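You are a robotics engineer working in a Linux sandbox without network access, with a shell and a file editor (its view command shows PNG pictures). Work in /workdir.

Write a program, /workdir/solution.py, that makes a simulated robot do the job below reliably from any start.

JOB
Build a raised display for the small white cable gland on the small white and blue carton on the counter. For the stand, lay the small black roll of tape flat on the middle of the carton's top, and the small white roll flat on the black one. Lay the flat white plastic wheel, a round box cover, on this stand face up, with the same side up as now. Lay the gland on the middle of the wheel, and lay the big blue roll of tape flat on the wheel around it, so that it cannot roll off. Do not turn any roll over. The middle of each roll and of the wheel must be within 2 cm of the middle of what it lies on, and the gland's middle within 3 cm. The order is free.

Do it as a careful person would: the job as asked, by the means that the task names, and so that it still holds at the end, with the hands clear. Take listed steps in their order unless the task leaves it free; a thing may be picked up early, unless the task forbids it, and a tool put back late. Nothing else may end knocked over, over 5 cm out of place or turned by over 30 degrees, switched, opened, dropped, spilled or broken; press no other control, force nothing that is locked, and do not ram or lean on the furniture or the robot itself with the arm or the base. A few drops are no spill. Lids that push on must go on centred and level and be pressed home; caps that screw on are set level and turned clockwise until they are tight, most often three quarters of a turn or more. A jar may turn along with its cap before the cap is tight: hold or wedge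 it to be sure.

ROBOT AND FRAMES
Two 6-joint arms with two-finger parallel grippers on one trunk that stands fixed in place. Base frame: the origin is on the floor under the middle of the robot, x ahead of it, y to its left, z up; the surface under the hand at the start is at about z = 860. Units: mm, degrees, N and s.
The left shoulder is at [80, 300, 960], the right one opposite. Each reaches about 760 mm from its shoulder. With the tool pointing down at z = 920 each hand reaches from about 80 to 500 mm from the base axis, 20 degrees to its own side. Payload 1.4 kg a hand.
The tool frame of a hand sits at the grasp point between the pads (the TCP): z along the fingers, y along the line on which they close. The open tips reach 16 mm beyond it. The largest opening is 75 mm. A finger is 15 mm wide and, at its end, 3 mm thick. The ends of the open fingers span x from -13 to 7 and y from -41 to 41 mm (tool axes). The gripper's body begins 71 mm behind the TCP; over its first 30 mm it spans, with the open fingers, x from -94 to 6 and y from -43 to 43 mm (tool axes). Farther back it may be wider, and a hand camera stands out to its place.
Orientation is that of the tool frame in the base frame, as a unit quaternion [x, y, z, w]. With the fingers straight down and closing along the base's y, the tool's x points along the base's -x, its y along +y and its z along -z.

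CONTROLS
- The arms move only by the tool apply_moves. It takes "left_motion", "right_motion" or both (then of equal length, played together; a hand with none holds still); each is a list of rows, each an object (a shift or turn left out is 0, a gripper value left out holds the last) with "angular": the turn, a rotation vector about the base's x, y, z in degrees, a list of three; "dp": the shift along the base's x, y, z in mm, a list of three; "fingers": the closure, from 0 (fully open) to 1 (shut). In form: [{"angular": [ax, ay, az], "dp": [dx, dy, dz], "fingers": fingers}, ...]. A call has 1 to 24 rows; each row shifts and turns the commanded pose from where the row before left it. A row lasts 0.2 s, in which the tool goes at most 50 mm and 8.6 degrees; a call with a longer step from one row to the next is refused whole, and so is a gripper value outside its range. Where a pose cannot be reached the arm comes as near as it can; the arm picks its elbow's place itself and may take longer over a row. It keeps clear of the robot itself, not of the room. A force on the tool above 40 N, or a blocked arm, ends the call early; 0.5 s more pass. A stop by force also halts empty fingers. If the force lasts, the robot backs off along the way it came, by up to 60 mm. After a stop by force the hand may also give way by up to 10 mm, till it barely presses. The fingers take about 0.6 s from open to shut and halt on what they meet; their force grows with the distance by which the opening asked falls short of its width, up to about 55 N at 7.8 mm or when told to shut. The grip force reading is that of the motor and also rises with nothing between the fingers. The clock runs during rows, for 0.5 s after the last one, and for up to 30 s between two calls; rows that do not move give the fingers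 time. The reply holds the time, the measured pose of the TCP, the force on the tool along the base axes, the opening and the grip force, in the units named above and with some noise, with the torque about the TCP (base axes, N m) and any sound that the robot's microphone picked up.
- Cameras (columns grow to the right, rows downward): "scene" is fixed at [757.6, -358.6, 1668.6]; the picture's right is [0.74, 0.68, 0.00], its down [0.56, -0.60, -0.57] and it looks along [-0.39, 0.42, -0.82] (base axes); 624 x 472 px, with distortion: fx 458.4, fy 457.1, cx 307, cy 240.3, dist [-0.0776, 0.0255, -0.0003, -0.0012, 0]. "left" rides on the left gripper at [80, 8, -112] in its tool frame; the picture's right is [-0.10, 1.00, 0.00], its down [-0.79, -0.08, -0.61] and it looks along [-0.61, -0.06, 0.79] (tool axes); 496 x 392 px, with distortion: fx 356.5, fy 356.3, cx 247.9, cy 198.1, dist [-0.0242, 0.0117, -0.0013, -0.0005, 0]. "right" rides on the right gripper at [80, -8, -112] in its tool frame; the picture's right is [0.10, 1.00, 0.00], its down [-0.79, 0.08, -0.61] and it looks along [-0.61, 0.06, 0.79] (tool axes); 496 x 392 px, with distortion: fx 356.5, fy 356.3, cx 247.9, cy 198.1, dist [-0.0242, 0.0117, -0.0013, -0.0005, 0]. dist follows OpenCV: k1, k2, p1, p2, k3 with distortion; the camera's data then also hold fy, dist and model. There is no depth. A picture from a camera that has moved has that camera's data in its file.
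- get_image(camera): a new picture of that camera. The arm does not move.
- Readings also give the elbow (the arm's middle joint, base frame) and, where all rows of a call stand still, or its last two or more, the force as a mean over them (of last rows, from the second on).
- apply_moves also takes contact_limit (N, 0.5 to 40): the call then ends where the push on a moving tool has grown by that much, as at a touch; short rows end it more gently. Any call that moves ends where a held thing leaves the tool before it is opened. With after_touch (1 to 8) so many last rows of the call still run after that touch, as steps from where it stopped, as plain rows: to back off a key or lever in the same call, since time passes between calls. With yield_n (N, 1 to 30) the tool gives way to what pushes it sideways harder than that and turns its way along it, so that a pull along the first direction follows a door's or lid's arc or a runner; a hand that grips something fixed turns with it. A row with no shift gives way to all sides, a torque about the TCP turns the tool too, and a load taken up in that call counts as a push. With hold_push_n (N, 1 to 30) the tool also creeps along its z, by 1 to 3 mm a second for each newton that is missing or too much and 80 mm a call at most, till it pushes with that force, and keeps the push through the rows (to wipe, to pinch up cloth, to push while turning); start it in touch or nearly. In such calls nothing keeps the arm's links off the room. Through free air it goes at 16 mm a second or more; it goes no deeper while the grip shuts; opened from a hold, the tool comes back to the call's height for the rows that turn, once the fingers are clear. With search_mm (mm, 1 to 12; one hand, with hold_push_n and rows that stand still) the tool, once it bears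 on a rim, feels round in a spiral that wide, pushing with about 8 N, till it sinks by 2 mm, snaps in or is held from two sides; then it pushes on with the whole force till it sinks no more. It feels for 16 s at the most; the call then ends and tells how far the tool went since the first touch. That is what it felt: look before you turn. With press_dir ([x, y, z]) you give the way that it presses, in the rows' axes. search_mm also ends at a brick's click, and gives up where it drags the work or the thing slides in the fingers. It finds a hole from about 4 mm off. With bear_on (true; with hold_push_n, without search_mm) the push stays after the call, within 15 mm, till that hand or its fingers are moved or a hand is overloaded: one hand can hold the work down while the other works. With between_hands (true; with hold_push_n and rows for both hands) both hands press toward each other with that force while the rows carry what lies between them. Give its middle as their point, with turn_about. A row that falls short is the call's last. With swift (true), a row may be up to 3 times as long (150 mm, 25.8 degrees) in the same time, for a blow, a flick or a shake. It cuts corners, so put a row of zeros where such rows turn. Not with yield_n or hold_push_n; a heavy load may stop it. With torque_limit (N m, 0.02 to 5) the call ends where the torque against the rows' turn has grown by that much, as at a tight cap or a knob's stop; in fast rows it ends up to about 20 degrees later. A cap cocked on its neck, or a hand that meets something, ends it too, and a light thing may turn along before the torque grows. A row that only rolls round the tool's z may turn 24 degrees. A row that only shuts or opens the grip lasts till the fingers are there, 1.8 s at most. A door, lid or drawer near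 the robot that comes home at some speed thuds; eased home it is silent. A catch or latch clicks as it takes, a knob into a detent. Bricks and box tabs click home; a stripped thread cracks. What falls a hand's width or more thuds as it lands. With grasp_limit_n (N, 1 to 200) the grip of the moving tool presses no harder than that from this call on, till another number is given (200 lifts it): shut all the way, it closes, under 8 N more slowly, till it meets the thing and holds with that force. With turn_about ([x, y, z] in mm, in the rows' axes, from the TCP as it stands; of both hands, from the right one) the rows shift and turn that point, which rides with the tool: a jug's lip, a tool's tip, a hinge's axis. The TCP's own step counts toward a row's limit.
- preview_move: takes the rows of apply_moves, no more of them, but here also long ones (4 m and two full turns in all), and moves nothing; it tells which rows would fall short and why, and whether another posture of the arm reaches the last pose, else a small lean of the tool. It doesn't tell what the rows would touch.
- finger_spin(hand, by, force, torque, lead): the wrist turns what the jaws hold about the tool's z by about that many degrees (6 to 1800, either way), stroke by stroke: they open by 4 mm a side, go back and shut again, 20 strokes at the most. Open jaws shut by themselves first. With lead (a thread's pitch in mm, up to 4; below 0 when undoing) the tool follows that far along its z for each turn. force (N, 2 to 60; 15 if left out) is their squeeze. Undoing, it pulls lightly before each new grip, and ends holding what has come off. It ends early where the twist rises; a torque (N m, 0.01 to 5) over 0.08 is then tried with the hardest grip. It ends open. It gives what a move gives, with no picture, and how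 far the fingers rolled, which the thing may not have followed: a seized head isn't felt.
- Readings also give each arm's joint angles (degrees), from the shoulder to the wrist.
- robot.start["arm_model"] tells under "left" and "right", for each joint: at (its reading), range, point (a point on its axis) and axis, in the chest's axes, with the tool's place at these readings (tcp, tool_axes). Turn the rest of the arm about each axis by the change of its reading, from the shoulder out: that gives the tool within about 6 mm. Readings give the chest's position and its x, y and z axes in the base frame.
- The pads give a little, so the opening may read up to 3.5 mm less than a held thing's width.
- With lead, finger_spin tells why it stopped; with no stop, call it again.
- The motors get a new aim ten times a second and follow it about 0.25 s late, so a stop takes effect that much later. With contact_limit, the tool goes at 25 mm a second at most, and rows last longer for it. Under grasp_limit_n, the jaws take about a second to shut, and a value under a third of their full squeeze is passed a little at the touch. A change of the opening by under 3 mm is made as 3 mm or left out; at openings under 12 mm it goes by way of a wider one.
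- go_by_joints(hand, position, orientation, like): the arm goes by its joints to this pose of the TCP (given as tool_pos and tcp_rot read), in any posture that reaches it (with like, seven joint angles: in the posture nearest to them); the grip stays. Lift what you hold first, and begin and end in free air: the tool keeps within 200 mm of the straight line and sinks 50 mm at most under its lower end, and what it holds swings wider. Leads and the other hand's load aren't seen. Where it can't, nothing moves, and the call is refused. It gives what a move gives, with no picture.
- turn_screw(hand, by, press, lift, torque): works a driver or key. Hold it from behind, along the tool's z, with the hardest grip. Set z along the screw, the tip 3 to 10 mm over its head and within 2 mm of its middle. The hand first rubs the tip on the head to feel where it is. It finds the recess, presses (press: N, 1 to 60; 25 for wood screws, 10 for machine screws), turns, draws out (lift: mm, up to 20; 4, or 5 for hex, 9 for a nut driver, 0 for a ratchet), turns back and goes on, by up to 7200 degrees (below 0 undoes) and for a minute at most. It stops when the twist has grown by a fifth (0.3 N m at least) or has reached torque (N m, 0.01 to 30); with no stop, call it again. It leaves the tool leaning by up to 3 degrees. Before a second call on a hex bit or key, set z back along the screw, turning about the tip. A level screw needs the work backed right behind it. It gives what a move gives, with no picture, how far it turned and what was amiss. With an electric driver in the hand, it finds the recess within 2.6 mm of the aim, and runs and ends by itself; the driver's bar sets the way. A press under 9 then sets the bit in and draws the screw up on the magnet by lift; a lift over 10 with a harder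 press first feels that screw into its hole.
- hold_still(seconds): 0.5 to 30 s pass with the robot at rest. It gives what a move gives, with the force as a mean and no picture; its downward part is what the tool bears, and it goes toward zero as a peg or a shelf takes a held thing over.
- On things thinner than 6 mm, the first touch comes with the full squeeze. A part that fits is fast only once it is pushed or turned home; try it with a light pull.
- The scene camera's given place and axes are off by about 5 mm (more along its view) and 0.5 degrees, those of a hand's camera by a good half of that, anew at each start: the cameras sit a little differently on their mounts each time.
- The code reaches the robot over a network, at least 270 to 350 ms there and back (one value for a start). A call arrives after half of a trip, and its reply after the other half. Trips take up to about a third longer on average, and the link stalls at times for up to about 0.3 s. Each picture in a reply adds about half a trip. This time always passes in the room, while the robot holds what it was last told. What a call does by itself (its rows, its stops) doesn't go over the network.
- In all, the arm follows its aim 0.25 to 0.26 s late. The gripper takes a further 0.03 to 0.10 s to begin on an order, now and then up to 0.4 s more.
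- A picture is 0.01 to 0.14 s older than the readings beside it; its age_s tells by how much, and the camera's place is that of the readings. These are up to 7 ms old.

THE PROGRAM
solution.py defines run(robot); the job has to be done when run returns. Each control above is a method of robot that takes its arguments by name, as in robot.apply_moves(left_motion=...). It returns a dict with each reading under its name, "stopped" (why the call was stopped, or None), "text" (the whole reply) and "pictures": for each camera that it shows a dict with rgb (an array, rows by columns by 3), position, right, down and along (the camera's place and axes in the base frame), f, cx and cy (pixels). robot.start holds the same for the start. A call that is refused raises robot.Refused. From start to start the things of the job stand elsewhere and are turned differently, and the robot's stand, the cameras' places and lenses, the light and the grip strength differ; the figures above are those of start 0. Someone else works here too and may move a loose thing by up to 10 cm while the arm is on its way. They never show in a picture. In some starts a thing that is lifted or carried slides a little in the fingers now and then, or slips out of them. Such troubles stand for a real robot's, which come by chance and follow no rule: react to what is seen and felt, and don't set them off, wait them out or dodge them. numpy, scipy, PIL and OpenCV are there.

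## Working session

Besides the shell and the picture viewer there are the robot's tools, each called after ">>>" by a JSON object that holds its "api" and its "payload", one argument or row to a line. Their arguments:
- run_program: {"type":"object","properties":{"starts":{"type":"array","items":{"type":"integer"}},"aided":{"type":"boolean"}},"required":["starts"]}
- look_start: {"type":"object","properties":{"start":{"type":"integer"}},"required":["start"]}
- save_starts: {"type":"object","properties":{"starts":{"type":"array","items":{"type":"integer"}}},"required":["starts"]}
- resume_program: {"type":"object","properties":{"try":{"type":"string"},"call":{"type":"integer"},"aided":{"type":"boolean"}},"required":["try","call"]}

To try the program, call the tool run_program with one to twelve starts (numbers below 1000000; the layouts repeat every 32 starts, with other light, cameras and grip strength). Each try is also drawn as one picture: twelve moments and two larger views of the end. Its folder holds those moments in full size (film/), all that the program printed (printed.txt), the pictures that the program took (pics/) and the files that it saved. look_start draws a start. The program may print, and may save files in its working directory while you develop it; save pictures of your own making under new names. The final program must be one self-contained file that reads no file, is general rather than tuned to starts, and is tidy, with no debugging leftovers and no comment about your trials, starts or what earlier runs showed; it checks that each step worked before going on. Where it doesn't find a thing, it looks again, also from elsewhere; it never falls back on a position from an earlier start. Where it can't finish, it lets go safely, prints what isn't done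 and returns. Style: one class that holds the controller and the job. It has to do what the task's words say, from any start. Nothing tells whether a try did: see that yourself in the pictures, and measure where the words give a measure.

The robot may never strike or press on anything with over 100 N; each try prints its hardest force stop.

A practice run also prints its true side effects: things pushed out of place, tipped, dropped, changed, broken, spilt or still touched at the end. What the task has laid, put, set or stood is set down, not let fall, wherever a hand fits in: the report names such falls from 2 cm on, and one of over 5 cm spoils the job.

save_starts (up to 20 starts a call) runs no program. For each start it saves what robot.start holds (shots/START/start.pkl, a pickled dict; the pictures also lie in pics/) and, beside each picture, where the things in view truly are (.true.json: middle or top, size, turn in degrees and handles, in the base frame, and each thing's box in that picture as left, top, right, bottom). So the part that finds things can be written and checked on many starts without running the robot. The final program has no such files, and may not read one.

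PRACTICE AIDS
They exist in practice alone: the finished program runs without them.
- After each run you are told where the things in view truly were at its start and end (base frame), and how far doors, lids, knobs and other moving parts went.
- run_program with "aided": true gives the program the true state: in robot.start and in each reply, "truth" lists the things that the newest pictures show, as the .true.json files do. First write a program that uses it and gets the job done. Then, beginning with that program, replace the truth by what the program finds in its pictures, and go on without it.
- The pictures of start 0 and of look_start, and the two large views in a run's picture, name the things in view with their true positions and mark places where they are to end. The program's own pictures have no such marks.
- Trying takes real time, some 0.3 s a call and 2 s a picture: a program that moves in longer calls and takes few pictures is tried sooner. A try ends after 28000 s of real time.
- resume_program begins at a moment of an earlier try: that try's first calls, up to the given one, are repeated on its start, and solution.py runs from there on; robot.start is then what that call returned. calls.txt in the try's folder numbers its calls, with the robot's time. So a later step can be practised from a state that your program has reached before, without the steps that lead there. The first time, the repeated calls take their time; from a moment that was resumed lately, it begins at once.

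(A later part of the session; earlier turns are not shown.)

```bash
cd /workdir; cat dev/a_geo.py dev/b_see.py
```

```text
"""Builds a raised display on the carton: black roll, white roll, wheel, blue roll and cable gland.

The things are found by fitting their known shapes to the edges in the pictures. One Kalman filter holds their
poses together with the errors of the cameras and of the arms, so every picture also calibrates the robot.
Units are mm, degrees and N; poses are 4 x 4 matrices in the base frame.
"""
import re
from itertools import product
from types import SimpleNamespace as Record

import cv2
import numpy as np
from numpy.linalg import inv, norm
from scipy.spatial.transform import Rotation

COUNTER = 860.0
UP = np.array([0.0, 0.0, 1.0])
SIDE = {'left': 1, 'right': -1}

CARTON, BLACK, WHITE, WHEEL = 'carton', 'black roll', 'white roll', 'wheel'
BLUE, GLAND, EDGE = 'blue roll', 'gland', "counter's edge"
BASE_OF = {BLACK: CARTON, WHITE: BLACK, WHEEL: WHITE, BLUE: WHEEL, GLAND: WHEEL}
SEARCH_ORDER = (EDGE, BLUE, BLACK, CARTON, WHITE, WHEEL, GLAND)
LONG = (CARTON, GLAND)
SHAPE = {
    CARTON: Record(radius=65.0, half=30.0, colour='pale', box=np.array([55.0, 35.0, 30.0]), band=19.0),
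    BLACK: Record(radius=31.0, half=9.5, colour='dark', bevel=0.0, bore=17.0, core=20.0),
    WHITE: Record(radius=31.0, half=9.5, colour='pale', bevel=0.0, bore=17.0, core=20.0),
    WHEEL: Record(radius=58.0, half=3.5, colour='pale', bevel=2.0, bore=0.0, core=0.0),
    BLUE: Record(radius=56.0, half=12.5, colour='blue', bevel=0.0, bore=38.0, core=41.0),
    GLAND: Record(radius=30.0, half=9.5, colour='pale'),
    EDGE: Record(radius=0.0, half=0.0, colour='pale'),
}
# The gland along its own x: its cylinders (radius, from, to) and the rims of its ends (radius, place, bore).
GLAND_PARTS = ((8.6, -29.0, -16.5), (8.8, -13.0, 13.0), (10.4, 13.3, 28.5))
GLAND_ENDS = ((7.5, -30.8, 3.7), (10.3, 28.5, 8.0))
# The corners of a finger's inner and outer outline in the tool frame, with y counted from the pad.
FINGER_OUTLINES = np.array([[(-40.6, 0.0, -35.9), (-16.7, 0.0, 1.6), (-4.3, 0.0, 15.2)],
                            [(10.7, 15.9, -43.6), (9.1, 5.95, -15.3), (7.4, 1.7, 16.2)]])
GOOD_FIT, PROVING_FIT, CLEAR_FIT = 0.42, 0.6, 0.75

# How each thing is held: the opening on the way to it, the squeeze, the openings that tell that it is held,
# how much wider the fingers go to release it and how far it may lean as it is set down.
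OPEN = 75.0
GRIP = {
    BLACK: Record(opening=OPEN, force=30.0, held=(52.0, 66.0), release=OPEN, lean=12),
    WHITE: Record(opening=OPEN, force=30.0, held=(52.0, 66.0), release=OPEN, lean=12),
    WHEEL: Record(opening=56.0, force=25.0, held=(2.5, 16.0), release=32.0, lean=0),
    BLUE: Record(opening=46.0, force=40.0, held=(12.0, 32.0), release=20.0, lean=3),
    GLAND: Record(opening=44.0, force=25.0, held=(10.0, 23.0), release=12.0, lean=18),
}
# How much more a thing may lean once it is in the hand, where it may have slid.
SLID_LEAN = 9
HOVER = 35.0
MOST_MOVES, MOST_SETBACKS = 26, 10
# What it costs to set a thing down on the counter on its way, in the units of the planner's other costs.
DETOUR = 9.0
# Nearer to the carton's middle than this, a thing can't be lifted safely past the wheel on the stand.
CROWDING = {BLUE: 135.0, GLAND: 130.0}
# How far a command may lead the arm: in all, and more than it did when a correction began.
MOST_LEAD = np.array([16.0, 16.0, 22.0, 4.0, 4.0, 4.0])
MORE_LEAD = np.array([12.0, 12.0, 15.0, 3.0, 3.0, 3.0])
# How far inside the counter's edge the wheel's middle lies for the pinch, and how far the fingers reach over its rim.
WHEEL_INSET, WHEEL_BITE = 21.0, 19.0
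# The joint angles at which an arm is out of the scene camera's way.
PARK = np.array([-45.0, -5.0, 100.0, 65.0, 90.0, 0.0])

# The hand's shape for clearance checks: cuts through a finger (from x, to x, thickness, z), points on it (y counted
# from the pad) and balls (x, y, z, radius).
FINGER_SECTIONS = ((-5, 6, 2.5, 16), (-10, 7, 4, 9), (-17, 7, 6, 0), (-22, 8, 7.5, -8), (-27, 8, 10, -15),
                   (-33, 8, 13, -22), (-41, 8, 16, -30), (-53, 8, 20, -39), (-72, 8, 24, -48), (-91, 8, 24, -55),
                   (-91, 8, 24, -66))
FINGER_POINTS = np.array([point for back, front, thick, z in FINGER_SECTIONS for point in [(back, 0, z), (front, 0, z)]
                          + [(x, thick, z) for x in np.linspace(back, front, (front - back) // 20 + 2)]])
HAND_BALLS = np.array([(x, y, z, 0.0) for x, y, z in product(range(6, -95, -20), (-43, -15, 15, 43), (-71, -86))
                       if x in (6, -94) or abs(y) == 43] + [(-78, 0, -100, 16), (-44, 0, -105, 34), (-44, 0, -135, 34)]
                      + [(x, x / 10, -126 + x / 10, 7) for x in (5, 25, 45, 65)] + [(84, 8, -116, 15)])
TRUNK = ('box', np.array([[1, 0, 0, -60], [0, 1, 0, 0], [0, 0, 1, -840], [0, 0, 0, 1.0]]), (130.0, 420.0, 30.0))

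JOINT_LOW = np.array([-140, -80, 24, -86, 8, -114])
JOINT_HIGH = np.array([160, 110, 168, 86, 172, 114])
UPPER_ARM, FOREARM, WRIST, ELBOW_BEND = 264.0, 252.25, 74.0, 13.76
WRIST_TO_TCP = np.array([44.0, 0.0, 166.3])

# Spread of each arm's errors: joint zeros, tool shift, sag, base shift, link lengths, base tilt, camera mount
# and the play that changes as the arm moves.
PLAY = np.array([1.2, 1.2, 1.2, 0.25, 0.25, 0.25])
ARM_SPREAD = np.r_[[2.0] * 6, [3.0] * 3, 0.1, 0.15, 0.5, 6.0, 4.0, 3.0, 2.0, 2.0, 0.5, 0.5, [3.0] * 3, [0.3] * 3, PLAY]
SCENE_SPREAD = np.array([7.0, 7.0, 9.0, 0.6, 0.6, 0.6])

# The plan view of the counter in which things are searched.
CELL = 2.0
PLAN_X, PLAN_Y = np.meshgrid(np.arange(230.0, 900.0, CELL), np.arange(-560.0, 560.0, CELL))


def turn(x=0.0, y=0.0, z=0.0):
    return cv2.Rodrigues(np.radians([x, y, z]))[0]


def frame(position, axes=np.eye(3)):
    pose = np.eye(4)
    pose[:3, :3], pose[:3, 3] = axes, position
    return pose


def nudge(pose, step):
    """Shifts a pose by step[:3] and turns it about its own origin by step[3:]."""
    return frame(pose[:3, 3] + step[:3], turn(*step[3:]) @ pose[:3, :3])


def shifted(pose, shift):
    return frame(pose[:3, 3] + shift, pose[:3, :3])


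def apart(pose, origin):
    """The step that nudges origin into pose."""
    twist = cv2.Rodrigues(pose[:3, :3] @ origin[:3, :3].T)[0].ravel()
    return np.r_[pose[:3, 3] - origin[:3, 3], np.degrees(twist)]


def carry(pose, points):
    return points @ pose[:3, :3].T + pose[:3, 3]


def bearing(vector):
    return np.degrees(np.arctan2(vector[1], vector[0]))


def towards(heading):
    return turn(z=heading)[:, 0]


def attitude(heading, pitch, roll=0.0):
    """Tool axes for fingers that point along heading and pitch degrees below the level."""
    return turn(z=heading) @ turn(y=90.0 + pitch) @ turn(z=roll)


def shoulder(arm):
    return np.array([60.0, 300.0 * SIDE[arm], 960.0])


def links(arm, joints):
    """The shoulder, the elbow, the wrist's two joints and the tool pose at these joint angles."""
    swing = turn(z=-SIDE[arm] * joints[0])
    root = shoulder(arm) + 20.0 * swing[:, 0]
    elbow = root + UPPER_ARM * swing @ turn(y=joints[1])[:, 2]
    knuckle = elbow + FOREARM * swing @ turn(y=joints[1] + joints[2] - ELBOW_BEND)[:, 2]
    axes = swing @ turn(y=joints[1] + joints[2] + joints[3])
    wrist = knuckle + WRIST * axes[:, 2]
    axes = axes @ turn(x=-SIDE[arm] * (joints[4] - 90.0)) @ turn(z=-SIDE[arm] * joints[5])
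    return root, elbow, knuckle, wrist, frame(wrist + axes @ WRIST_TO_TCP, axes)


def joints_for(arm, pose):
    """Joint angles for a tool pose; the elbow is straight where the pose is too far."""
    wrist = pose[:3, 3] - pose[:3, :3] @ WRIST_TO_TCP - shoulder(arm)
    swing = bearing(wrist)
    axes = turn(z=-swing) @ pose[:3, :3]
    dip = (np.degrees(np.arctan2(axes[0, 2], axes[2, 2])) + 45.0) % 360.0 - 45.0
    yaw, roll = -np.degrees(np.arcsin(np.clip(axes[1, 2], -1, 1))), np.degrees(np.arctan2(axes[1, 0], axes[1, 1]))
    out = norm(wrist[:2]) - 20.0 - WRIST * np.sin(np.radians(dip))
    high = wrist[2] - WRIST * np.cos(np.radians(dip))
    bend = np.arccos(np.clip((out ** 2 + high ** 2 - UPPER_ARM ** 2 - FOREARM ** 2) / (2 * UPPER_ARM * FOREARM), -1, 1))
    lean = np.degrees(np.arctan2(out, high) - np.arctan2(FOREARM * np.sin(bend), UPPER_ARM + FOREARM * np.cos(bend)))
    elbow = np.degrees(bend) + ELBOW_BEND
    return np.array([-SIDE[arm] * swing, lean, elbow, dip - lean - elbow, 90.0 - SIDE[arm] * yaw, -SIDE[arm] * roll])


def joint_room(joints):
    return min((joints - JOINT_LOW).min(), (JOINT_HIGH - joints).min())


def drawn_in(arm, pose, elbow):
    """The pose, drawn in towards the shoulder till the elbow's angle is at least this."""
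    inward = -towards(bearing(pose[:3, 3] - shoulder(arm)))
    for _ in range(200):
        if joints_for(arm, pose)[2] >= elbow:
            break
        pose = shifted(pose, inward)
    return pose


def true_pose(arm, reading, error):
    """Where the tool really is when it is read at this pose, given the arm's errors."""
    joints = joints_for(arm, reading)
    *points, tool = links(arm, joints)
    root, elbow, knuckle = (norm((point - shoulder(arm))[:2]) / 100.0 for point in points[:3])
    hand = norm((carry(tool, np.array([-40.0, 0.0, -100.0])) - shoulder(arm))[:2]) / 100.0
    forearm_load = 0.5 * (knuckle - elbow)
    load = np.array([1.4 * (hand - root) + 2.0 * (elbow - root) + forearm_load,
                     1.4 * (hand - elbow) + forearm_load, 0.8 * (hand - knuckle)])
    root, elbow, knuckle, _, pose = links(arm, joints + error[:6] + np.r_[0.0, error[9:12] * load, 0.0, 0.0])
    pose = shifted(pose, pose[:3, :3] @ error[6:9] + error[12:15] + reading[:3, 3] - tool[:3, 3]
                   + error[15] * (elbow - root) / UPPER_ARM + error[16] * (knuckle - elbow) / FOREARM)
    tilt = turn(error[17], error[18])
    return nudge(frame(shoulder(arm) - tilt @ shoulder(arm), tilt) @ pose, error[25:31])


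def distance(points, solids):
    """Signed distance from each point to the nearest solid; a solid is (kind, inverse pose, size)."""
    nearest = np.full(points.shape[:-1], 1e3)
    for kind, into, size in solids:
        x, y, z = np.moveaxis(carry(into, points), -1, 0)
        if kind == 'box':
            beyond = [abs(x) - size[0], abs(y) - size[1], abs(z) - size[2]]
        elif kind == 'tube':
            radial = np.hypot(x, y)
            beyond = [np.maximum(radial - size[0], size[1] - radial if size[1] else -1e3), abs(z) - size[2]]
        else:
            out = abs(y) - size / 2
            beyond = [np.maximum(-out, out - np.maximum(5.5 - 0.2 * z, 3.5 - 0.42 * z)),
                      np.maximum(x - 8.0, 0.8 * (0.75 * z - 16.0 - x)), abs(z + 27.5) - 43.5]
        beyond = np.array(beyond)
        nearest = np.minimum(nearest, norm(np.maximum(beyond, 0), axis=0) + np.minimum(beyond.max(0), 0))
    return nearest


def solid_of(name, pose, filled=False):
    shape = SHAPE[name]
    if name == CARTON:
        return 'box', inv(pose), shape.box
    if name == EDGE:
        return 'box', inv(pose @ frame([400.0, 0.0, -400.0])), (400.0, 2000.0, 400.0)
    if name == GLAND:
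        return 'tube', inv(pose @ frame([0, 0, 0], turn(y=90.0))), (shape.half, 0.0, shape.radius)
    return 'tube', inv(pose), (shape.radius, 0.0 if filled else shape.bore, shape.half)


def rod(start, end, radius):
    axis = (end - start) / norm(end - start)
    axes = turn(z=bearing(axis)) @ turn(y=np.degrees(np.arccos(axis[2])))
    return 'tube', inv(frame((start + end) / 2, axes)), (radius, 0.0, norm(end - start) / 2 + radius / 2)


def circle(radius, height, count):
    angle = np.arange(count) * 2 * np.pi / count
    return np.c_[radius * np.cos(angle), radius * np.sin(angle), np.full(count, height)]


def underside(name):
    """Points round the lower rim of a thing, in its own frame."""
    shape = SHAPE[name]
    return circle(shape.radius, -shape.half, 20) * [1, shape.half / shape.radius if name == GLAND else 1, 1]


def line_curve(start, end, spacing, weight=1.0):
    start, end = np.array(start, float), np.array(end, float)
    count = int(np.clip(norm(end - start) / spacing, 2, 60))
    return np.linspace(start, end, count + 2)[1:-1], np.tile((end - start) / norm(end - start), (count, 1)), weight


def rim_curve(radius, height, eye, spacing, part='all', weight=1.0):
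    """A circle round z, or the part of it whose outside faces the eye ('near') or doesn't ('far')."""
    points = circle(radius, height, int(np.clip(2 * np.pi * radius / spacing, 12, 120)))
    near = points[:, :2] @ eye[:2] > radius ** 2
    points = points[{'all': near | ~near, 'near': near, 'far': ~near}[part]]
    return points, np.cross(UP, points) / radius, weight


def flank_curves(radius, low, high, eye, spacing):
    """The two lines on which a cylinder round z turns away from the eye."""
    if norm(eye[:2]) < 1.05 * radius:
        return []
    spread = np.degrees(np.arccos(radius / norm(eye[:2])))
    feet = [radius * towards(bearing(eye) + side * spread) for side in (-1, 1)]
    sparse = spacing * norm(eye) / norm(eye[:2])
    return [line_curve(foot + low * UP, foot + high * UP, sparse) for foot in feet if high - low > 2 * sparse]


def outline(name, eye, spacing):
    """The curves (points, tangents, weight) that a thing shows to an eye, and points on its plain faces."""
    shape = SHAPE[name]
    if name == EDGE:
        return [line_curve([0, y, -2], [0, y + 200, -2], spacing) for y in range(-400, 400, 200)], \
            np.linspace([15.0, -400.0, 0.0], [15.0, 400.0, 0.0], 60)
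    if name == CARTON:
        curves = []
        for axis, first, second in product(range(3), (-1, 1), (-1, 1)):
            side = np.roll([0, first, second], axis)
            if (side * eye > shape.box).any():
                middle, along = side * shape.box, np.eye(3)[axis] * shape.box
                curves.append(line_curve(middle - along, middle + along, spacing, 0.3 if side[2] < 0 else 1.0))
        if abs(eye[1]) > shape.box[1]:
            y = np.sign(eye[1]) * shape.box[1]
            curves.append(line_curve([-shape.box[0], y, shape.band], [shape.box[0], y, shape.band], spacing))
        return curves, np.array([[x, y, 30.0] for x, y in product(range(-48, 49, 12), (-28, -20, 20, 28))])
    if name == GLAND:
        lying = turn(y=88.0)
        eye = eye @ lying
        curves = [curve for part in GLAND_PARTS for curve in flank_curves(*part, eye, spacing)]
        curves.append(rim_curve(*GLAND_PARTS[-1][:2], eye, spacing, 'near', 0.7))
        for radius, end, bore in GLAND_ENDS:
            faced = eye[2] / end > 1
            curves.append(rim_curve(radius, end, eye, spacing, 'far' if faced else 'near'))
            if faced and abs(eye[2] - end) > 0.4 * norm(eye) and spacing < 2.5:
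                curves += [rim_curve(bore, end, eye, spacing), rim_curve(radius, end, eye, spacing, 'near', 0.5)]
        faces = np.linspace([0.0, 0.0, -24.0], [0.0, 0.0, 24.0], 12) + shape.half * towards(bearing(eye))
        return [(points @ lying.T, along @ lying.T, weight) for points, along, weight in curves], faces @ lying.T
    curves = flank_curves(shape.radius, -shape.half, shape.half, eye, spacing) if shape.bore else []
< truncated lines 300-518 >
...ance(points, beside) - least, -1e3)

    def screens(self, view, name):
        """All that can stand between a camera and a thing."""
        solids = self.solids(name, EDGE)
        for arm in SIDE:
            tool = self.hand(arm)
            solids += [('fingers', inv(tool), self.gap[arm]), ('box', inv(tool @ frame([-44, 0, -86])), (52, 62, 24))]
            if arm != view.camera:
                chain = [*links(arm, joints_for(arm, tool))[:4], carry(tool, np.array([-44.0, 0.0, -110.0]))]
                solids += [rod(start, end, 42.0) for start, end in zip(chain, chain[1:])]
                solids.append(rod(chain[-1], carry(tool, np.array([85.0, 8.0 * SIDE[arm], -115.0])), 12.0))
        return solids

    # ---------------------------------------------------------------- seeing

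    def visible(self, view, name, points):
        camera = self.camera(view)
        seen = inside(view, project(view, carry(inv(camera), points)))
        if name not in SIDE and seen.any():
            rays = camera[:3, 3] - points[seen]
            lengths = norm(rays, axis=1)[:, None]
            ways = np.minimum(np.geomspace(3.0, 700.0, 56), lengths - 30.0)
            along = points[seen][:, None] + (ways / lengths)[..., None] * rays[:, None]
            seen[seen] = (distance(along, self.screens(view, name)) > np.minimum(0.04 * ways - 1.0, 4.0)).all(1)
        return seen

    def model(self, view, name):
        """The edge and face points of a thing that this view should show, or None if they are too few."""
        pose = self.pose(name)
        eye = carry(inv(pose), self.camera(view)[:3, 3])
        spacing = 2.5 * norm(eye) / view.focal[0]
        if name in SIDE:
            corners = np.vstack([(FINGER_OUTLINES + [0, self.gap[name] / 2, 0]) * [1, side, 1] for side in (-1, 1)])
            curves = [line_curve(*line[first:first + 2], spacing) for line in corners for first in (0, 1)]
            faces = np.zeros((0, 3))
        else:
            curves, faces = outline(name, eye, spacing)
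        points, tangents = (np.vstack([curve[part] for curve in curves]) for part in (0, 1))
        index = np.repeat(np.arange(len(curves)), [len(curve[0]) for curve in curves])
        weights = np.array([curve[2] for curve in curves])[index]
        seen, plain = np.split(self.visible(view, name, carry(pose, np.vstack([points, faces]))), [len(points)])
        plain &= distance(carry(pose, faces), self.solids(name, EDGE)) > 2.0
        share = weights[seen].sum() / weights.sum()
        if seen.sum() < 14 or share < 0.2:
            return None
        return Record(points=points[seen], tangents=tangents[seen], weights=weights[seen], curves=index[seen],
                      faces=faces[plain], share=share)

    def relative(self, view, name):
        """A thing's pose in the camera's frame and how it changes with the state."""
        def seen(state):
            return inv(self.camera(view, state)) @ self.pose(name, state)

        pose, slope = seen(self.state), np.zeros((6, len(self.state)))
        for part in {view.camera, name, name in self.things and self.things[name].holder or name}:
            for index in self.slot[part]:
                state = self.state.copy()
                state[index] += 0.1
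                slope[:, index] = apart(seen(state), pose) / 0.1
        return pose, slope

    def fit(self, view, name):
        """Fits a thing to a view near its believed pose; gives the score and the updated belief, or None if hidden."""
        start, step = self.state, None
        try:
            for _ in range(2):
                model = self.model(view, name)
                if model is None:
                    return None
                pose, slope = self.relative(view, name)
                jitter = np.hypot(0.3, 0.3 * norm(pose[:3, 3]) / view.focal[0])
                cover = slope @ self.cover @ slope.T + np.diag([jitter ** 2] * 3 + [0.1 ** 2] * 3)
                mean = slope @ (start - self.state)
                steps, pitch = likely_steps(view, model, pose, cover) if step is None else ([np.zeros(6)], 1.0)
                spans = 2 * pitch, 1.3 * pitch, 2.0, 1.5, 1.5
                tries = [align(view, model, pose, step, mean, cover, spans) for step in steps]
                surprises = [(step - mean) @ np.linalg.solve(cover, step - mean) for step, _, _ in tries]
                best = np.argmax([found[2] - 0.004 * surprise for found, surprise in zip(tries, surprises)])
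                step, information, support = tries[best]
                gain = self.cover @ slope.T
                self.state = start + gain @ np.linalg.solve(cover, step - mean)
            colour = 1.0
            if len(model.faces) > 3:
                pixels = project(view, carry(nudge(pose, step), model.faces))
                colour = min(1.0, 1.25 * sample(view.colours[SHAPE[name].colour], pixels).mean())
            shrink = gain @ np.linalg.solve(np.eye(6) + information @ cover, information) @ gain.T
            score = support * colour - 0.01 * max(surprises[best] - 20.0, 0.0)
            return Record(score=score, share=model.share, state=self.state, cover=self.cover - (shrink + shrink.T) / 2)
        finally:
            self.state = start

    def plan_view(self, view, image, height):
        """An image as seen from above on the level plane at this height, and the cells that it covers."""
        points = np.dstack([PLAN_X, PLAN_Y, np.full(PLAN_X.shape, height)])
        pixels = project(view, carry(inv(self.camera(view)), points))
        covered = cv2.erode(inside(view, pixels).astype(np.uint8), np.ones((3, 3))) > 0
        return sample(image, pixels), covered

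    def candidates(self, view, name, floor):
        """Places and headings at which the thing's outline from above matches best, near its last place if any."""
        shape = SHAPE[name]
        height = floor + shape.half * (1 if name == GLAND else 2)
        channels, covered = self.plan_view(view, view.channels, height)
        if covered.sum() < 500:
            return []
        field = edge_field(edge_tensor(channels, covered)) * covered[..., None]
        field = cv2.GaussianBlur(field, (0, 0), 0.7)
        colour = self.plan_view(view, view.colours[shape.colour], height)[0]
        curves, faces = outline(name, np.array([0.1, 0.0, 3000.0]), 3.0)
        points, tangents = (np.vstack([curve[part] for curve in curves]) for part in (0, 1))
        reach = int((abs(points[:, :2]).max() + 20.0) / CELL)

        def spread_over(image, places, values):
            kernel = np.zeros((2 * reach + 1, 2 * reach + 1), np.float32)
            cells = np.round(places[:, :2] / CELL).astype(int) + reach
            np.add.at(kernel, (cells[:, 1], cells[:, 0]), values / len(places))
            return cv2.filter2D(image, -1, kernel, borderType=cv2.BORDER_CONSTANT)

        headings = {CARTON: range(0, 180, 5), GLAND: range(0, 180, 10), EDGE: np.arange(-6, 6.1, 0.75)}.get(name, [0])
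        scores = []
        for heading in headings:
            axes = turn(z=heading).T
            normals = -doubled(tangents @ axes)
            edges = sum(spread_over(field[..., part], points @ axes, normals[:, part]) for part in (0, 1))
            scores.append(edges * spread_over(colour, faces @ axes, 1.0) ** 2)
            if name == GLAND:
                around = [faces + [0, y, 0] for y in (-17, 17)] + [circle(3, 0, 6) + [x, 0, 0] for x in (-44, 44)]
                whiteness = [spread_over(channels[..., 1], patch @ axes, 1.0) for patch in [faces] + around]
                scores[-1] *= np.clip((whiteness[0] - np.max(whiteness[1:], axis=0) - 0.02) / 0.03, 0, 1)
        best, score = np.argmax(scores, axis=0), np.max(scores, axis=0)
        if name == EDGE:
            score *= (abs(PLAN_Y) < CELL) & (PLAN_X > 260) & (PLAN_X < 560)
        else:
            cells = np.dstack([PLAN_X, PLAN_Y, np.full(PLAN_X.shape, floor + 3.0)])[::2, ::2]
            free = self.room_for(name, cells) > -6.0
            score *= cv2.resize(free.astype(np.uint8), score.shape[::-1], interpolation=cv2.INTER_NEAREST)
        if name in self.things:
            score *= np.hypot(PLAN_X - self.middle(name)[0], PLAN_Y - self.middle(name)[1]) < 130.0
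        for mirage, (x, y, _) in self.mirages:
            if mirage == name and view.camera == 'scene':
                score *= np.hypot(PLAN_X - x, PLAN_Y - y) > 25.0
        found = []
        while len(found) < 3 and score.max() > max([0.06] + [0.55 * f[0] for f in found]):
            cell = np.unravel_index(score.argmax(), score.shape)
            found.append((score[cell], (PLAN_X[cell], PLAN_Y[cell]), headings[best[cell]]))
            score[np.hypot(PLAN_X - PLAN_X[cell], PLAN_Y - PLAN_Y[cell]) < 14] = 0
        return [(place, heading, floor) for _, place, heading in found]

    def adopt(self, view, name, places, least):
        """Tries a thing at other places and keeps the best of them if it scores at least that much."""
        kept = self.things.get(name), self.state, self.cover
        best, merit = None, 0.0
        for (place, heading, floor), flip in product(places, (0, 180) if name == GLAND else (0,)):
            self.state, self.cover = kept[1].copy(), kept[2].copy()
            self.believe_lying(name, place, heading + flip, floor, 3.0)
            fit = self.fit(view, name)
            if fit and fit.share > 0.4 and fit.score > least and fit.score * fit.share ** 0.3 > merit:
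                best, merit = (self.things[name], fit.state, fit.cover), fit.score * fit.share ** 0.3
        self.things[name], self.state, self.cover = best or kept
        if self.things[name] is None:
            del self.things[name]
        return best is not None

    def find(self, view, name, least):
        """Searches a view for a thing: on the counter and, once it has been handled, on the stand too."""
        floors = {COUNTER}
        if name in self.handled:
            floors |= {round(self.top(base)) for base in BASE_OF.values() if base != name and base in self.things
                       and not self.things[base].holder and self.top(base) > COUNTER + 40}
        places = [place for floor in floors for place in self.candidates(view, name, floor)]
        if not self.adopt(view, name, places, least):
            return False
        self.proven.discard(name)
        if name == EDGE:
            self.cover[self.slot[EDGE][0], self.slot[EDGE][0]] += 12.0 ** 2
        return True

    def loose_fit(self, view, name, fit):
        """Betters a doubtful fit by letting the thing have slid in the fingers or been nudged where it lies."""
        held, kept, slot = self.things[name].holder, self.cover, self.slot[name]
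        if fit.score > (CLEAR_FIT if held or fit.share > 0.75 else pass_mark(fit)) or not (held or fit.share > 0.45):
            return fit
        self.cover = kept.copy()
        self.cover[slot, slot] += np.square([6, 0.5, 6, 3, 7, 3] if held else [5, 5, 0, 0, 0, 5 * (name in LONG)])
        loose, self.cover = self.fit(view, name), kept
        better = loose and loose.score > max(fit.score, pass_mark(fit)) + 0.1
        return loose if better and (held or loose.share > 0.9 * fit.share) else fit

    def follow(self, view, name):
        """Updates a thing's pose from a view. Tells whether it was seen, and notes if it should have been."""
        thing, fit = self.things[name], self.fit(view, name)
        if name == EDGE and self.camera(view)[0, 3] < self.middle(EDGE)[0] + 10.0:
            return False
        if name == GLAND and fit and not thing.holder and view.camera in SIDE:
            pose = self.pose(name)
            here = pose[:3, 3], bearing(pose[:, 0]), pose[2, 3] - SHAPE[name].half
            if self.adopt(view, name, [here], max(fit.score + 0.08, GOOD_FIT)):
                return True
        if fit and name != EDGE:
            fit = self.loose_fit(view, name, fit)
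        if fit and fit.score > pass_mark(fit):
            self.state, self.cover, thing.sure = fit.state, fit.cover, True
            if view.camera in SIDE and fit.score > PROVING_FIT and fit.share > 0.5:
                self.proven.add(name)
            return True
        if fit and fit.share > 0.5 and name != EDGE:
            thing.sure = False
        if not self.present(name) and not thing.holder:
            return self.find(view, name, max(GOOD_FIT, fit.score if fit else 0.0) + 0.1)
        return False

    def look(self, camera):
        """Takes a picture and learns from it all that it shows. The view's `seen` names those things."""
        view = make_view(camera, self.robot.get_image(camera=camera)['pictures'][camera])
        if camera in SIDE and camera not in self.mounted and self.gap[camera] > OPEN - 3:
            fit = self.fit(view, camera)
            if fit and fit.score > 0.6:
                self.state, self.cover = fit.state, fit.cover
                self.mounted.add(camera)
        first = {name: self.fit(view, name) for name in self.things if name != EDGE}
        order = sorted(first, key=lambda name: -first[name].score * first[name].share ** 0.5 if first[name] else 0)
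        view.seen = {name for name in order + [EDGE] if name in self.things and self.follow(view, name)}
        for name in SEARCH_ORDER:
            if name not in self.things and (EDGE in self.things or name == EDGE):
                view.seen |= {name} if self.find(view, name, GOOD_FIT + (0.0 if name == GLAND else 0.1)) else set()
        return view

    def map_obstacles(self, view):
        """Takes the dark patches on the counter that no known thing explains for boxes to keep clear of."""
        dark, covered = self.plan_view(view, view.colours['dark'], COUNTER + 20.0)
        dark = (dark > 0.5) & covered & (PLAN_X > self.middle(EDGE)[0] + 15.0)
        for name in self.things.keys() - {EDGE}:
            shape = SHAPE[name]
            rims = np.vstack([circle(shape.radius + 8.0, end * shape.half, 16) for end in (-1, 1)])
            pixels = project(view, carry(inv(self.camera(view)) @ self.pose(name), rims))
            hull = cv2.convexHull(pixels.astype(np.int32))
            covering = cv2.fillConvexPoly(np.zeros(view.size[::-1], np.uint8), hull, 1)
            dark &= self.plan_view(view, covering, COUNTER + 20.0)[0] == 0
        dark = cv2.morphologyEx(dark.astype(np.uint8), cv2.MORPH_CLOSE, np.ones((7, 7)))
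        self.obstacles = []
        for contour in cv2.findContours(dark, cv2.RETR_EXTERNAL, cv2.CHAIN_APPROX_SIMPLE)[0]:
            centre, size, angle = cv2.minAreaRect(contour)
            place = np.r_[np.array(centre) * CELL + [PLAN_X[0, 0], PLAN_Y[0, 0]], COUNTER]
            if cv2.contourArea(contour) * CELL ** 2 > 800 and self.visible(view, EDGE, place[None] + 20.0 * UP)[0]:
                half = np.array(size) * CELL / 2
                height = np.clip(half.min(), 25.0, 70.0)
                self.obstacles.append(('box', inv(frame(place, turn(z=angle))), (*half, height)))
```

```bash
cd /workdir; sed -n 295,400p dev/a_geo.py; sed -n 1,150p dev/b_see.py
```

```text
            if faced and abs(eye[2] - end) > 0.4 * norm(eye) and spacing < 2.5:
                curves += [rim_curve(bore, end, eye, spacing), rim_curve(radius, end, eye, spacing, 'near', 0.5)]
        faces = np.linspace([0.0, 0.0, -24.0], [0.0, 0.0, 24.0], 12) + shape.half * towards(bearing(eye))
        return [(points @ lying.T, along @ lying.T, weight) for points, along, weight in curves], faces @ lying.T
    curves = flank_curves(shape.radius, -shape.half, shape.half, eye, spacing) if shape.bore else []
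    faces = [rim_curve(shape.radius, 0.0, eye, 10.0, 'near')[0]] if shape.bore else [np.zeros((0, 3))]
    for end, bevel in ((-shape.half, 0.0), (shape.half, shape.bevel)):
        curves.append(rim_curve(shape.radius - bevel, end, eye, spacing, 'near', 0.5))
        if eye[2] / end > 1:
            steepness = abs(eye[2] - end) / norm(eye)
            curves.append(rim_curve(shape.radius, end - bevel / 2, eye, spacing, 'far'))
            if shape.bore and steepness > 0.12:
                curves += [rim_curve(inner, end, eye, spacing, weight=0.5) for inner in (shape.bore, shape.core)]
            if steepness > 0.35:
                faces += [circle(shape.core + part * (shape.radius - shape.core), end, 16) for part in (0.35, 0.7)]
    return curves, np.vstack(faces)


def project(view, points):
    """Pixels of points that are given in the camera's frame."""
    depth = np.maximum(points[..., 2], 1.0)
    x, y = np.clip(points[..., 0] / depth, -1.5, 1.5), np.clip(points[..., 1] / depth, -1.5, 1.5)
    k1, k2, p1, p2, k3 = view.dist
    r2 = x * x + y * y
    gain = 1 + r2 * (k1 + r2 * (k2 + r2 * k3))
    return np.stack([x * gain + 2 * p1 * x * y + p2 * (r2 + 2 * x * x),
                     y * gain + 2 * p2 * x * y + p1 * (r2 + 2 * y * y)], -1) * view.focal + view.centre


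def inside(view, pixels):
    return ((pixels > 2) & (pixels < view.size - 3)).all(-1)


def sample(image, pixels, method=cv2.INTER_LINEAR):
    grid = pixels.reshape(len(pixels), -1, 2).astype(np.float32)
    return cv2.remap(image, grid, None, method).reshape(pixels.shape[:-1] + image.shape[2:])


def edge_tensor(channels, valid):
    """Per pixel: the edge energy in units of the noise, and its parts along the doubled angle of the edge's normal."""
    dx, dy = (cv2.Sobel(channels, -1, *order) for order in ((1, 0), (0, 1)))
    noise = np.median((dx * dx + dy * dy)[valid], axis=0) + 1e-6
    xx, xy, yy = ((part / noise).sum(-1) for part in (dx * dx, dx * dy, dy * dy))
    return np.dstack([xx + yy, xx - yy, 2 * xy]).astype(np.float32)


def edge_field(tensor, knee=20.0):
    """The edges' direction with their strength saturated at one."""
    return tensor[..., 1:] / (tensor[..., :1] + knee)


def doubled(normals):
    return np.stack([normals[..., 0] ** 2 - normals[..., 1] ** 2, 2 * normals[..., 0] * normals[..., 1]], -1)


def make_view(camera, picture):
    rgb = cv2.GaussianBlur(picture['rgb'].astype(np.float32), (0, 0), 0.7) + 4.0
    light = rgb.mean(-1)
    tint = np.log(rgb[..., 2] / np.sqrt(rgb[..., 0] * rgb[..., 1]))
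    lit = light > np.percentile(light, 55)
    usual = np.percentile(light, 75)
    tint = cv2.GaussianBlur(tint - np.median(tint[lit]), (0, 0), 0.6)
    channels = np.dstack([np.sqrt(light), tint * np.minimum(light / usual, 1.0)]).astype(np.float32)
    blue, dark = tint > 0.45, light < 0.48 * usual
    colours = {'blue': blue, 'dark': dark & ~blue, 'pale': (light > 0.36 * usual) & (abs(tint) < 0.3)}
    tensor = edge_tensor(channels, lit)
    axes = Rotation.from_matrix(np.transpose([picture['right'], picture['down'], picture['along']])).as_matrix()
    return Record(camera=camera, given=frame(picture['position'], axes), size=np.array(light.shape[::-1]),
                  focal=np.array([picture['f'], picture.get('fy', picture['f'])]), dist=picture.get('dist', [0] * 5),
                  centre=np.array([picture['cx'], picture['cy']]), channels=channels, tensor=tensor,
                  field=edge_field(tensor), colours={name: mask.astype(np.float32) for name, mask in colours.items()})


def curve_pixels(view, model, pose):
    """The model's pixels, the normals there and how a nudge of the pose moves the pixels."""
    points = carry(pose, model.points)
    pixels = project(view, points)
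    by_shift = np.stack([project(view, points + 0.1 * axis) - pixels for axis in np.eye(3)], -1) / 0.1
    by_turn = np.radians(np.cross((points - pose[:3, 3])[:, None], by_shift))
    along = np.einsum('nij,nj->ni', by_shift, model.tangents @ pose[:3, :3].T)
    normals = along[:, ::-1] * [-1, 1] / (norm(along, axis=1, keepdims=True) + 1e-9)
    return pixels, normals, np.concatenate([by_shift, by_turn], -1)


def nearest_edges(view, pixels, normals, span):
    """For each pixel the way along its normal to a near and strong edge, and how clear that edge is."""
    ways = np.arange(-span - 0.5, span + 0.6, 0.5)
    tensor = sample(view.tensor, pixels[:, None] + ways[:, None] * normals[:, None], cv2.INTER_CUBIC)
    aligned = (tensor[..., 1:] * doubled(normals)[:, None]).sum(-1)
    strength = np.sqrt(np.maximum(tensor[..., 0] + aligned, 0))
    clear = np.clip(aligned / (abs(tensor[..., 0]) + 12.0), 0, 1)[:, 1:-1]
    before, at, after = strength[:, :-2], strength[:, 1:-1], strength[:, 2:]
    clear = clear * ((at > before) & (at >= after))
    best = np.arange(len(pixels)), (clear * at ** 0.3 * np.exp(-0.5 * (ways[1:-1] / span) ** 2)).argmax(1)
    bend = np.minimum(before[best] - 2 * at[best] + after[best], -1e-6)
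    return ways[1:-1][best[1]] + np.clip(0.25 * (before[best] - after[best]) / bend, -0.5, 0.5), clear[best]


def pass_mark(fit):
    """The score from which a fit counts; the less of a thing is in view, the higher."""
    return GOOD_FIT + 0.2 * (1 - fit.share)


def likely_steps(view, model, pose, cover):
    """Tries a grid of steps within the pose's uncertainty; gives the best few and the grid's pitch in pixels."""
    pixels, normals, motion = curve_pixels(view, model, pose)

class DisplayBuilder:
    def __init__(self, robot):
        self.robot = robot
        self.reading, self.gap, self.origin = {}, {}, {}
        self.slot = {'scene': np.arange(6)}
        for name, size in [(arm, len(ARM_SPREAD)) for arm in SIDE] + [(name, 6) for name in SEARCH_ORDER]:
            self.slot[name] = sum(map(len, self.slot.values())) + np.arange(size)
        spread = np.r_[SCENE_SPREAD, ARM_SPREAD, ARM_SPREAD, np.ones(6 * len(SEARCH_ORDER))]
        self.state, self.cover = np.zeros(len(spread)), np.diag(spread ** 2)
        self.things, self.obstacles, self.mirages = {}, [], []
        self.mounted, self.proven, self.handled = set(), set(), set()
        self.calibrated = False
        self.take_readings(robot.start)
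        self.command = dict(self.reading)

    # ---------------------------------------------------------------- what is believed

    def take_readings(self, reply):
        for arm in SIDE:
            pose = frame(reply[arm + '_tool_pos'], Rotation.from_quat(reply[arm + '_tcp_rot']).as_matrix())
            moved = norm(apart(pose, self.reading.get(arm, pose)) * [1, 1, 1, 3, 3, 3])
            self.reading[arm], self.gap[arm] = pose, reply[arm + '_finger_gap']
            if moved > 1.0:
                play, kept = self.slot[arm][-6:], 0.97 * np.exp(-moved / 250.0)
                self.state[play] *= kept
                self.cover[play] *= kept
                self.cover[:, play] *= kept
                self.cover[play, play] += (1 - kept ** 2) * PLAY ** 2

    def hand(self, arm, state=None):
        return true_pose(arm, self.reading[arm], (self.state if state is None else state)[self.slot[arm]])

    def camera(self, view, state=None):
        error = (self.state if state is None else state)[self.slot[view.camera]]
        if view.camera == 'scene':
            return view.given @ nudge(np.eye(4), error)
        return self.hand(view.camera, state) @ nudge(inv(self.reading[view.camera]) @ view.given, error[19:25])

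    def pose(self, name, state=None):
        """The pose of a thing, or that of a hand where an arm is named."""
        if name in SIDE:
            return self.hand(name, state)
        thing = self.things[name]
        pose = nudge(thing.pose, (self.state if state is None else state)[self.slot[name]])
        return self.hand(thing.holder, state) @ pose if thing.holder else pose

    def middle(self, name):
        return self.pose(name)[:3, 3]

    def top(self, name):
        return self.middle(name)[2] + SHAPE[name].half

    def believe(self, name, pose, spread, holder=None):
        """Starts afresh on a thing's pose, which is given in the holder's tool frame if it is held."""
        slot = self.slot[name]
        self.things[name] = Record(pose=pose, holder=holder, sure=True)
        self.state[slot], self.cover[slot], self.cover[:, slot] = 0.0, 0.0, 0.0
        self.cover[slot, slot] = np.square(spread)

    def believe_lying(self, name, middle, heading, floor, spread):
        spin = {CARTON: spread, GLAND: 2.5 * spread, EDGE: 1.0}.get(name, 0.0)
        pose = frame([middle[0], middle[1], floor + SHAPE[name].half], turn(z=heading if spin else 0.0))
        self.believe(name, pose, [spread, 0.01 if name == EDGE else spread, 0.3, 0.1, 0.1, spin])

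    def solids(self, *but):
        return [solid_of(name, self.pose(name)) for name in self.things if name not in but]

    def room_for(self, name, points):
        """How much room a thing would have beside others at these points, which lie just above a level surface."""
        floor, least = points[..., 2].min(), {CARTON: 35.0, GLAND: SHAPE[GLAND].half}.get(name, SHAPE[name].radius)
        lying = [other for other in self.things if other != name and not self.things[other].holder]
        beside = [solid_of(other, self.pose(other), filled=name != GLAND) for other in lying
                  if 0 < self.top(other) - floor < 2 * SHAPE[other].half]
        below = [solid_of(other, self.pose(other), filled=True) for other in lying if -6 < self.top(other) - floor < 0]
        return np.where(distance(points, below) < 9.0, distance(points, beside) - least, -1e3)

    def screens(self, view, name):
        """All that can stand between a camera and a thing."""
        solids = self.solids(name, EDGE)
        for arm in SIDE:
            tool = self.hand(arm)
            solids += [('fingers', inv(tool), self.gap[arm]), ('box', inv(tool @ frame([-44, 0, -86])), (52, 62, 24))]
            if arm != view.camera:
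                chain = [*links(arm, joints_for(arm, tool))[:4], carry(tool, np.array([-44.0, 0.0, -110.0]))]
                solids += [rod(start, end, 42.0) for start, end in zip(chain, chain[1:])]
                solids.append(rod(chain[-1], carry(tool, np.array([85.0, 8.0 * SIDE[arm], -115.0])), 12.0))
        return solids

    # ---------------------------------------------------------------- seeing

    def visible(self, view, name, points):
        camera = self.camera(view)
        seen = inside(view, project(view, carry(inv(camera), points)))
        if name not in SIDE and seen.any():
            rays = camera[:3, 3] - points[seen]
            lengths = norm(rays, axis=1)[:, None]
            ways = np.minimum(np.geomspace(3.0, 700.0, 56), lengths - 30.0)
            along = points[seen][:, None] + (ways / lengths)[..., None] * rays[:, None]
            seen[seen] = (distance(along, self.screens(view, name)) > np.minimum(0.04 * ways - 1.0, 4.0)).all(1)
        return seen

    def model(self, view, name):
        """The edge and face points of a thing that this view should show, or None if they are too few."""
        pose = self.pose(name)
        eye = carry(inv(pose), self.camera(view)[:3, 3])
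        spacing = 2.5 * norm(eye) / view.focal[0]
        if name in SIDE:
            corners = np.vstack([(FINGER_OUTLINES + [0, self.gap[name] / 2, 0]) * [1, side, 1] for side in (-1, 1)])
            curves = [line_curve(*line[first:first + 2], spacing) for line in corners for first in (0, 1)]
            faces = np.zeros((0, 3))
        else:
            curves, faces = outline(name, eye, spacing)
        points, tangents = (np.vstack([curve[part] for curve in curves]) for part in (0, 1))
        index = np.repeat(np.arange(len(curves)), [len(curve[0]) for curve in curves])
        weights = np.array([curve[2] for curve in curves])[index]
        seen, plain = np.split(self.visible(view, name, carry(pose, np.vstack([points, faces]))), [len(points)])
        plain &= distance(carry(pose, faces), self.solids(name, EDGE)) > 2.0
        share = weights[seen].sum() / weights.sum()
        if seen.sum() < 14 or share < 0.2:
            return None
        return Record(points=points[seen], tangents=tangents[seen], weights=weights[seen], curves=index[seen],
                      faces=faces[plain], share=share)

    def relative(self, view, name):
        """A thing's pose in the camera's frame and how it changes with the state."""
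        def seen(state):
            return inv(self.camera(view, state)) @ self.pose(name, state)

        pose, slope = seen(self.state), np.zeros((6, len(self.state)))
        for part in {view.camera, name, name in self.things and self.things[name].holder or name}:
            for index in self.slot[part]:
                state = self.state.copy()
                state[index] += 0.1
                slope[:, index] = apart(seen(state), pose) / 0.1
        return pose, slope

    def fit(self, view, name):
        """Fits a thing to a view near its believed pose; gives the score and the updated belief, or None if hidden."""
        start, step = self.state, None
        try:
            for _ in range(2):
                model = self.model(view, name)
                if model is None:
                    return None
                pose, slope = self.relative(view, name)
                jitter = np.hypot(0.3, 0.3 * norm(pose[:3, 3]) / view.focal[0])
                cover = slope @ self.cover @ slope.T + np.diag([jitter ** 2] * 3 + [0.1 ** 2] * 3)
                mean = slope @ (start - self.state)
                steps, pitch = likely_steps(view, model, pose, cover) if step is None else ([np.zeros(6)], 1.0)
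```

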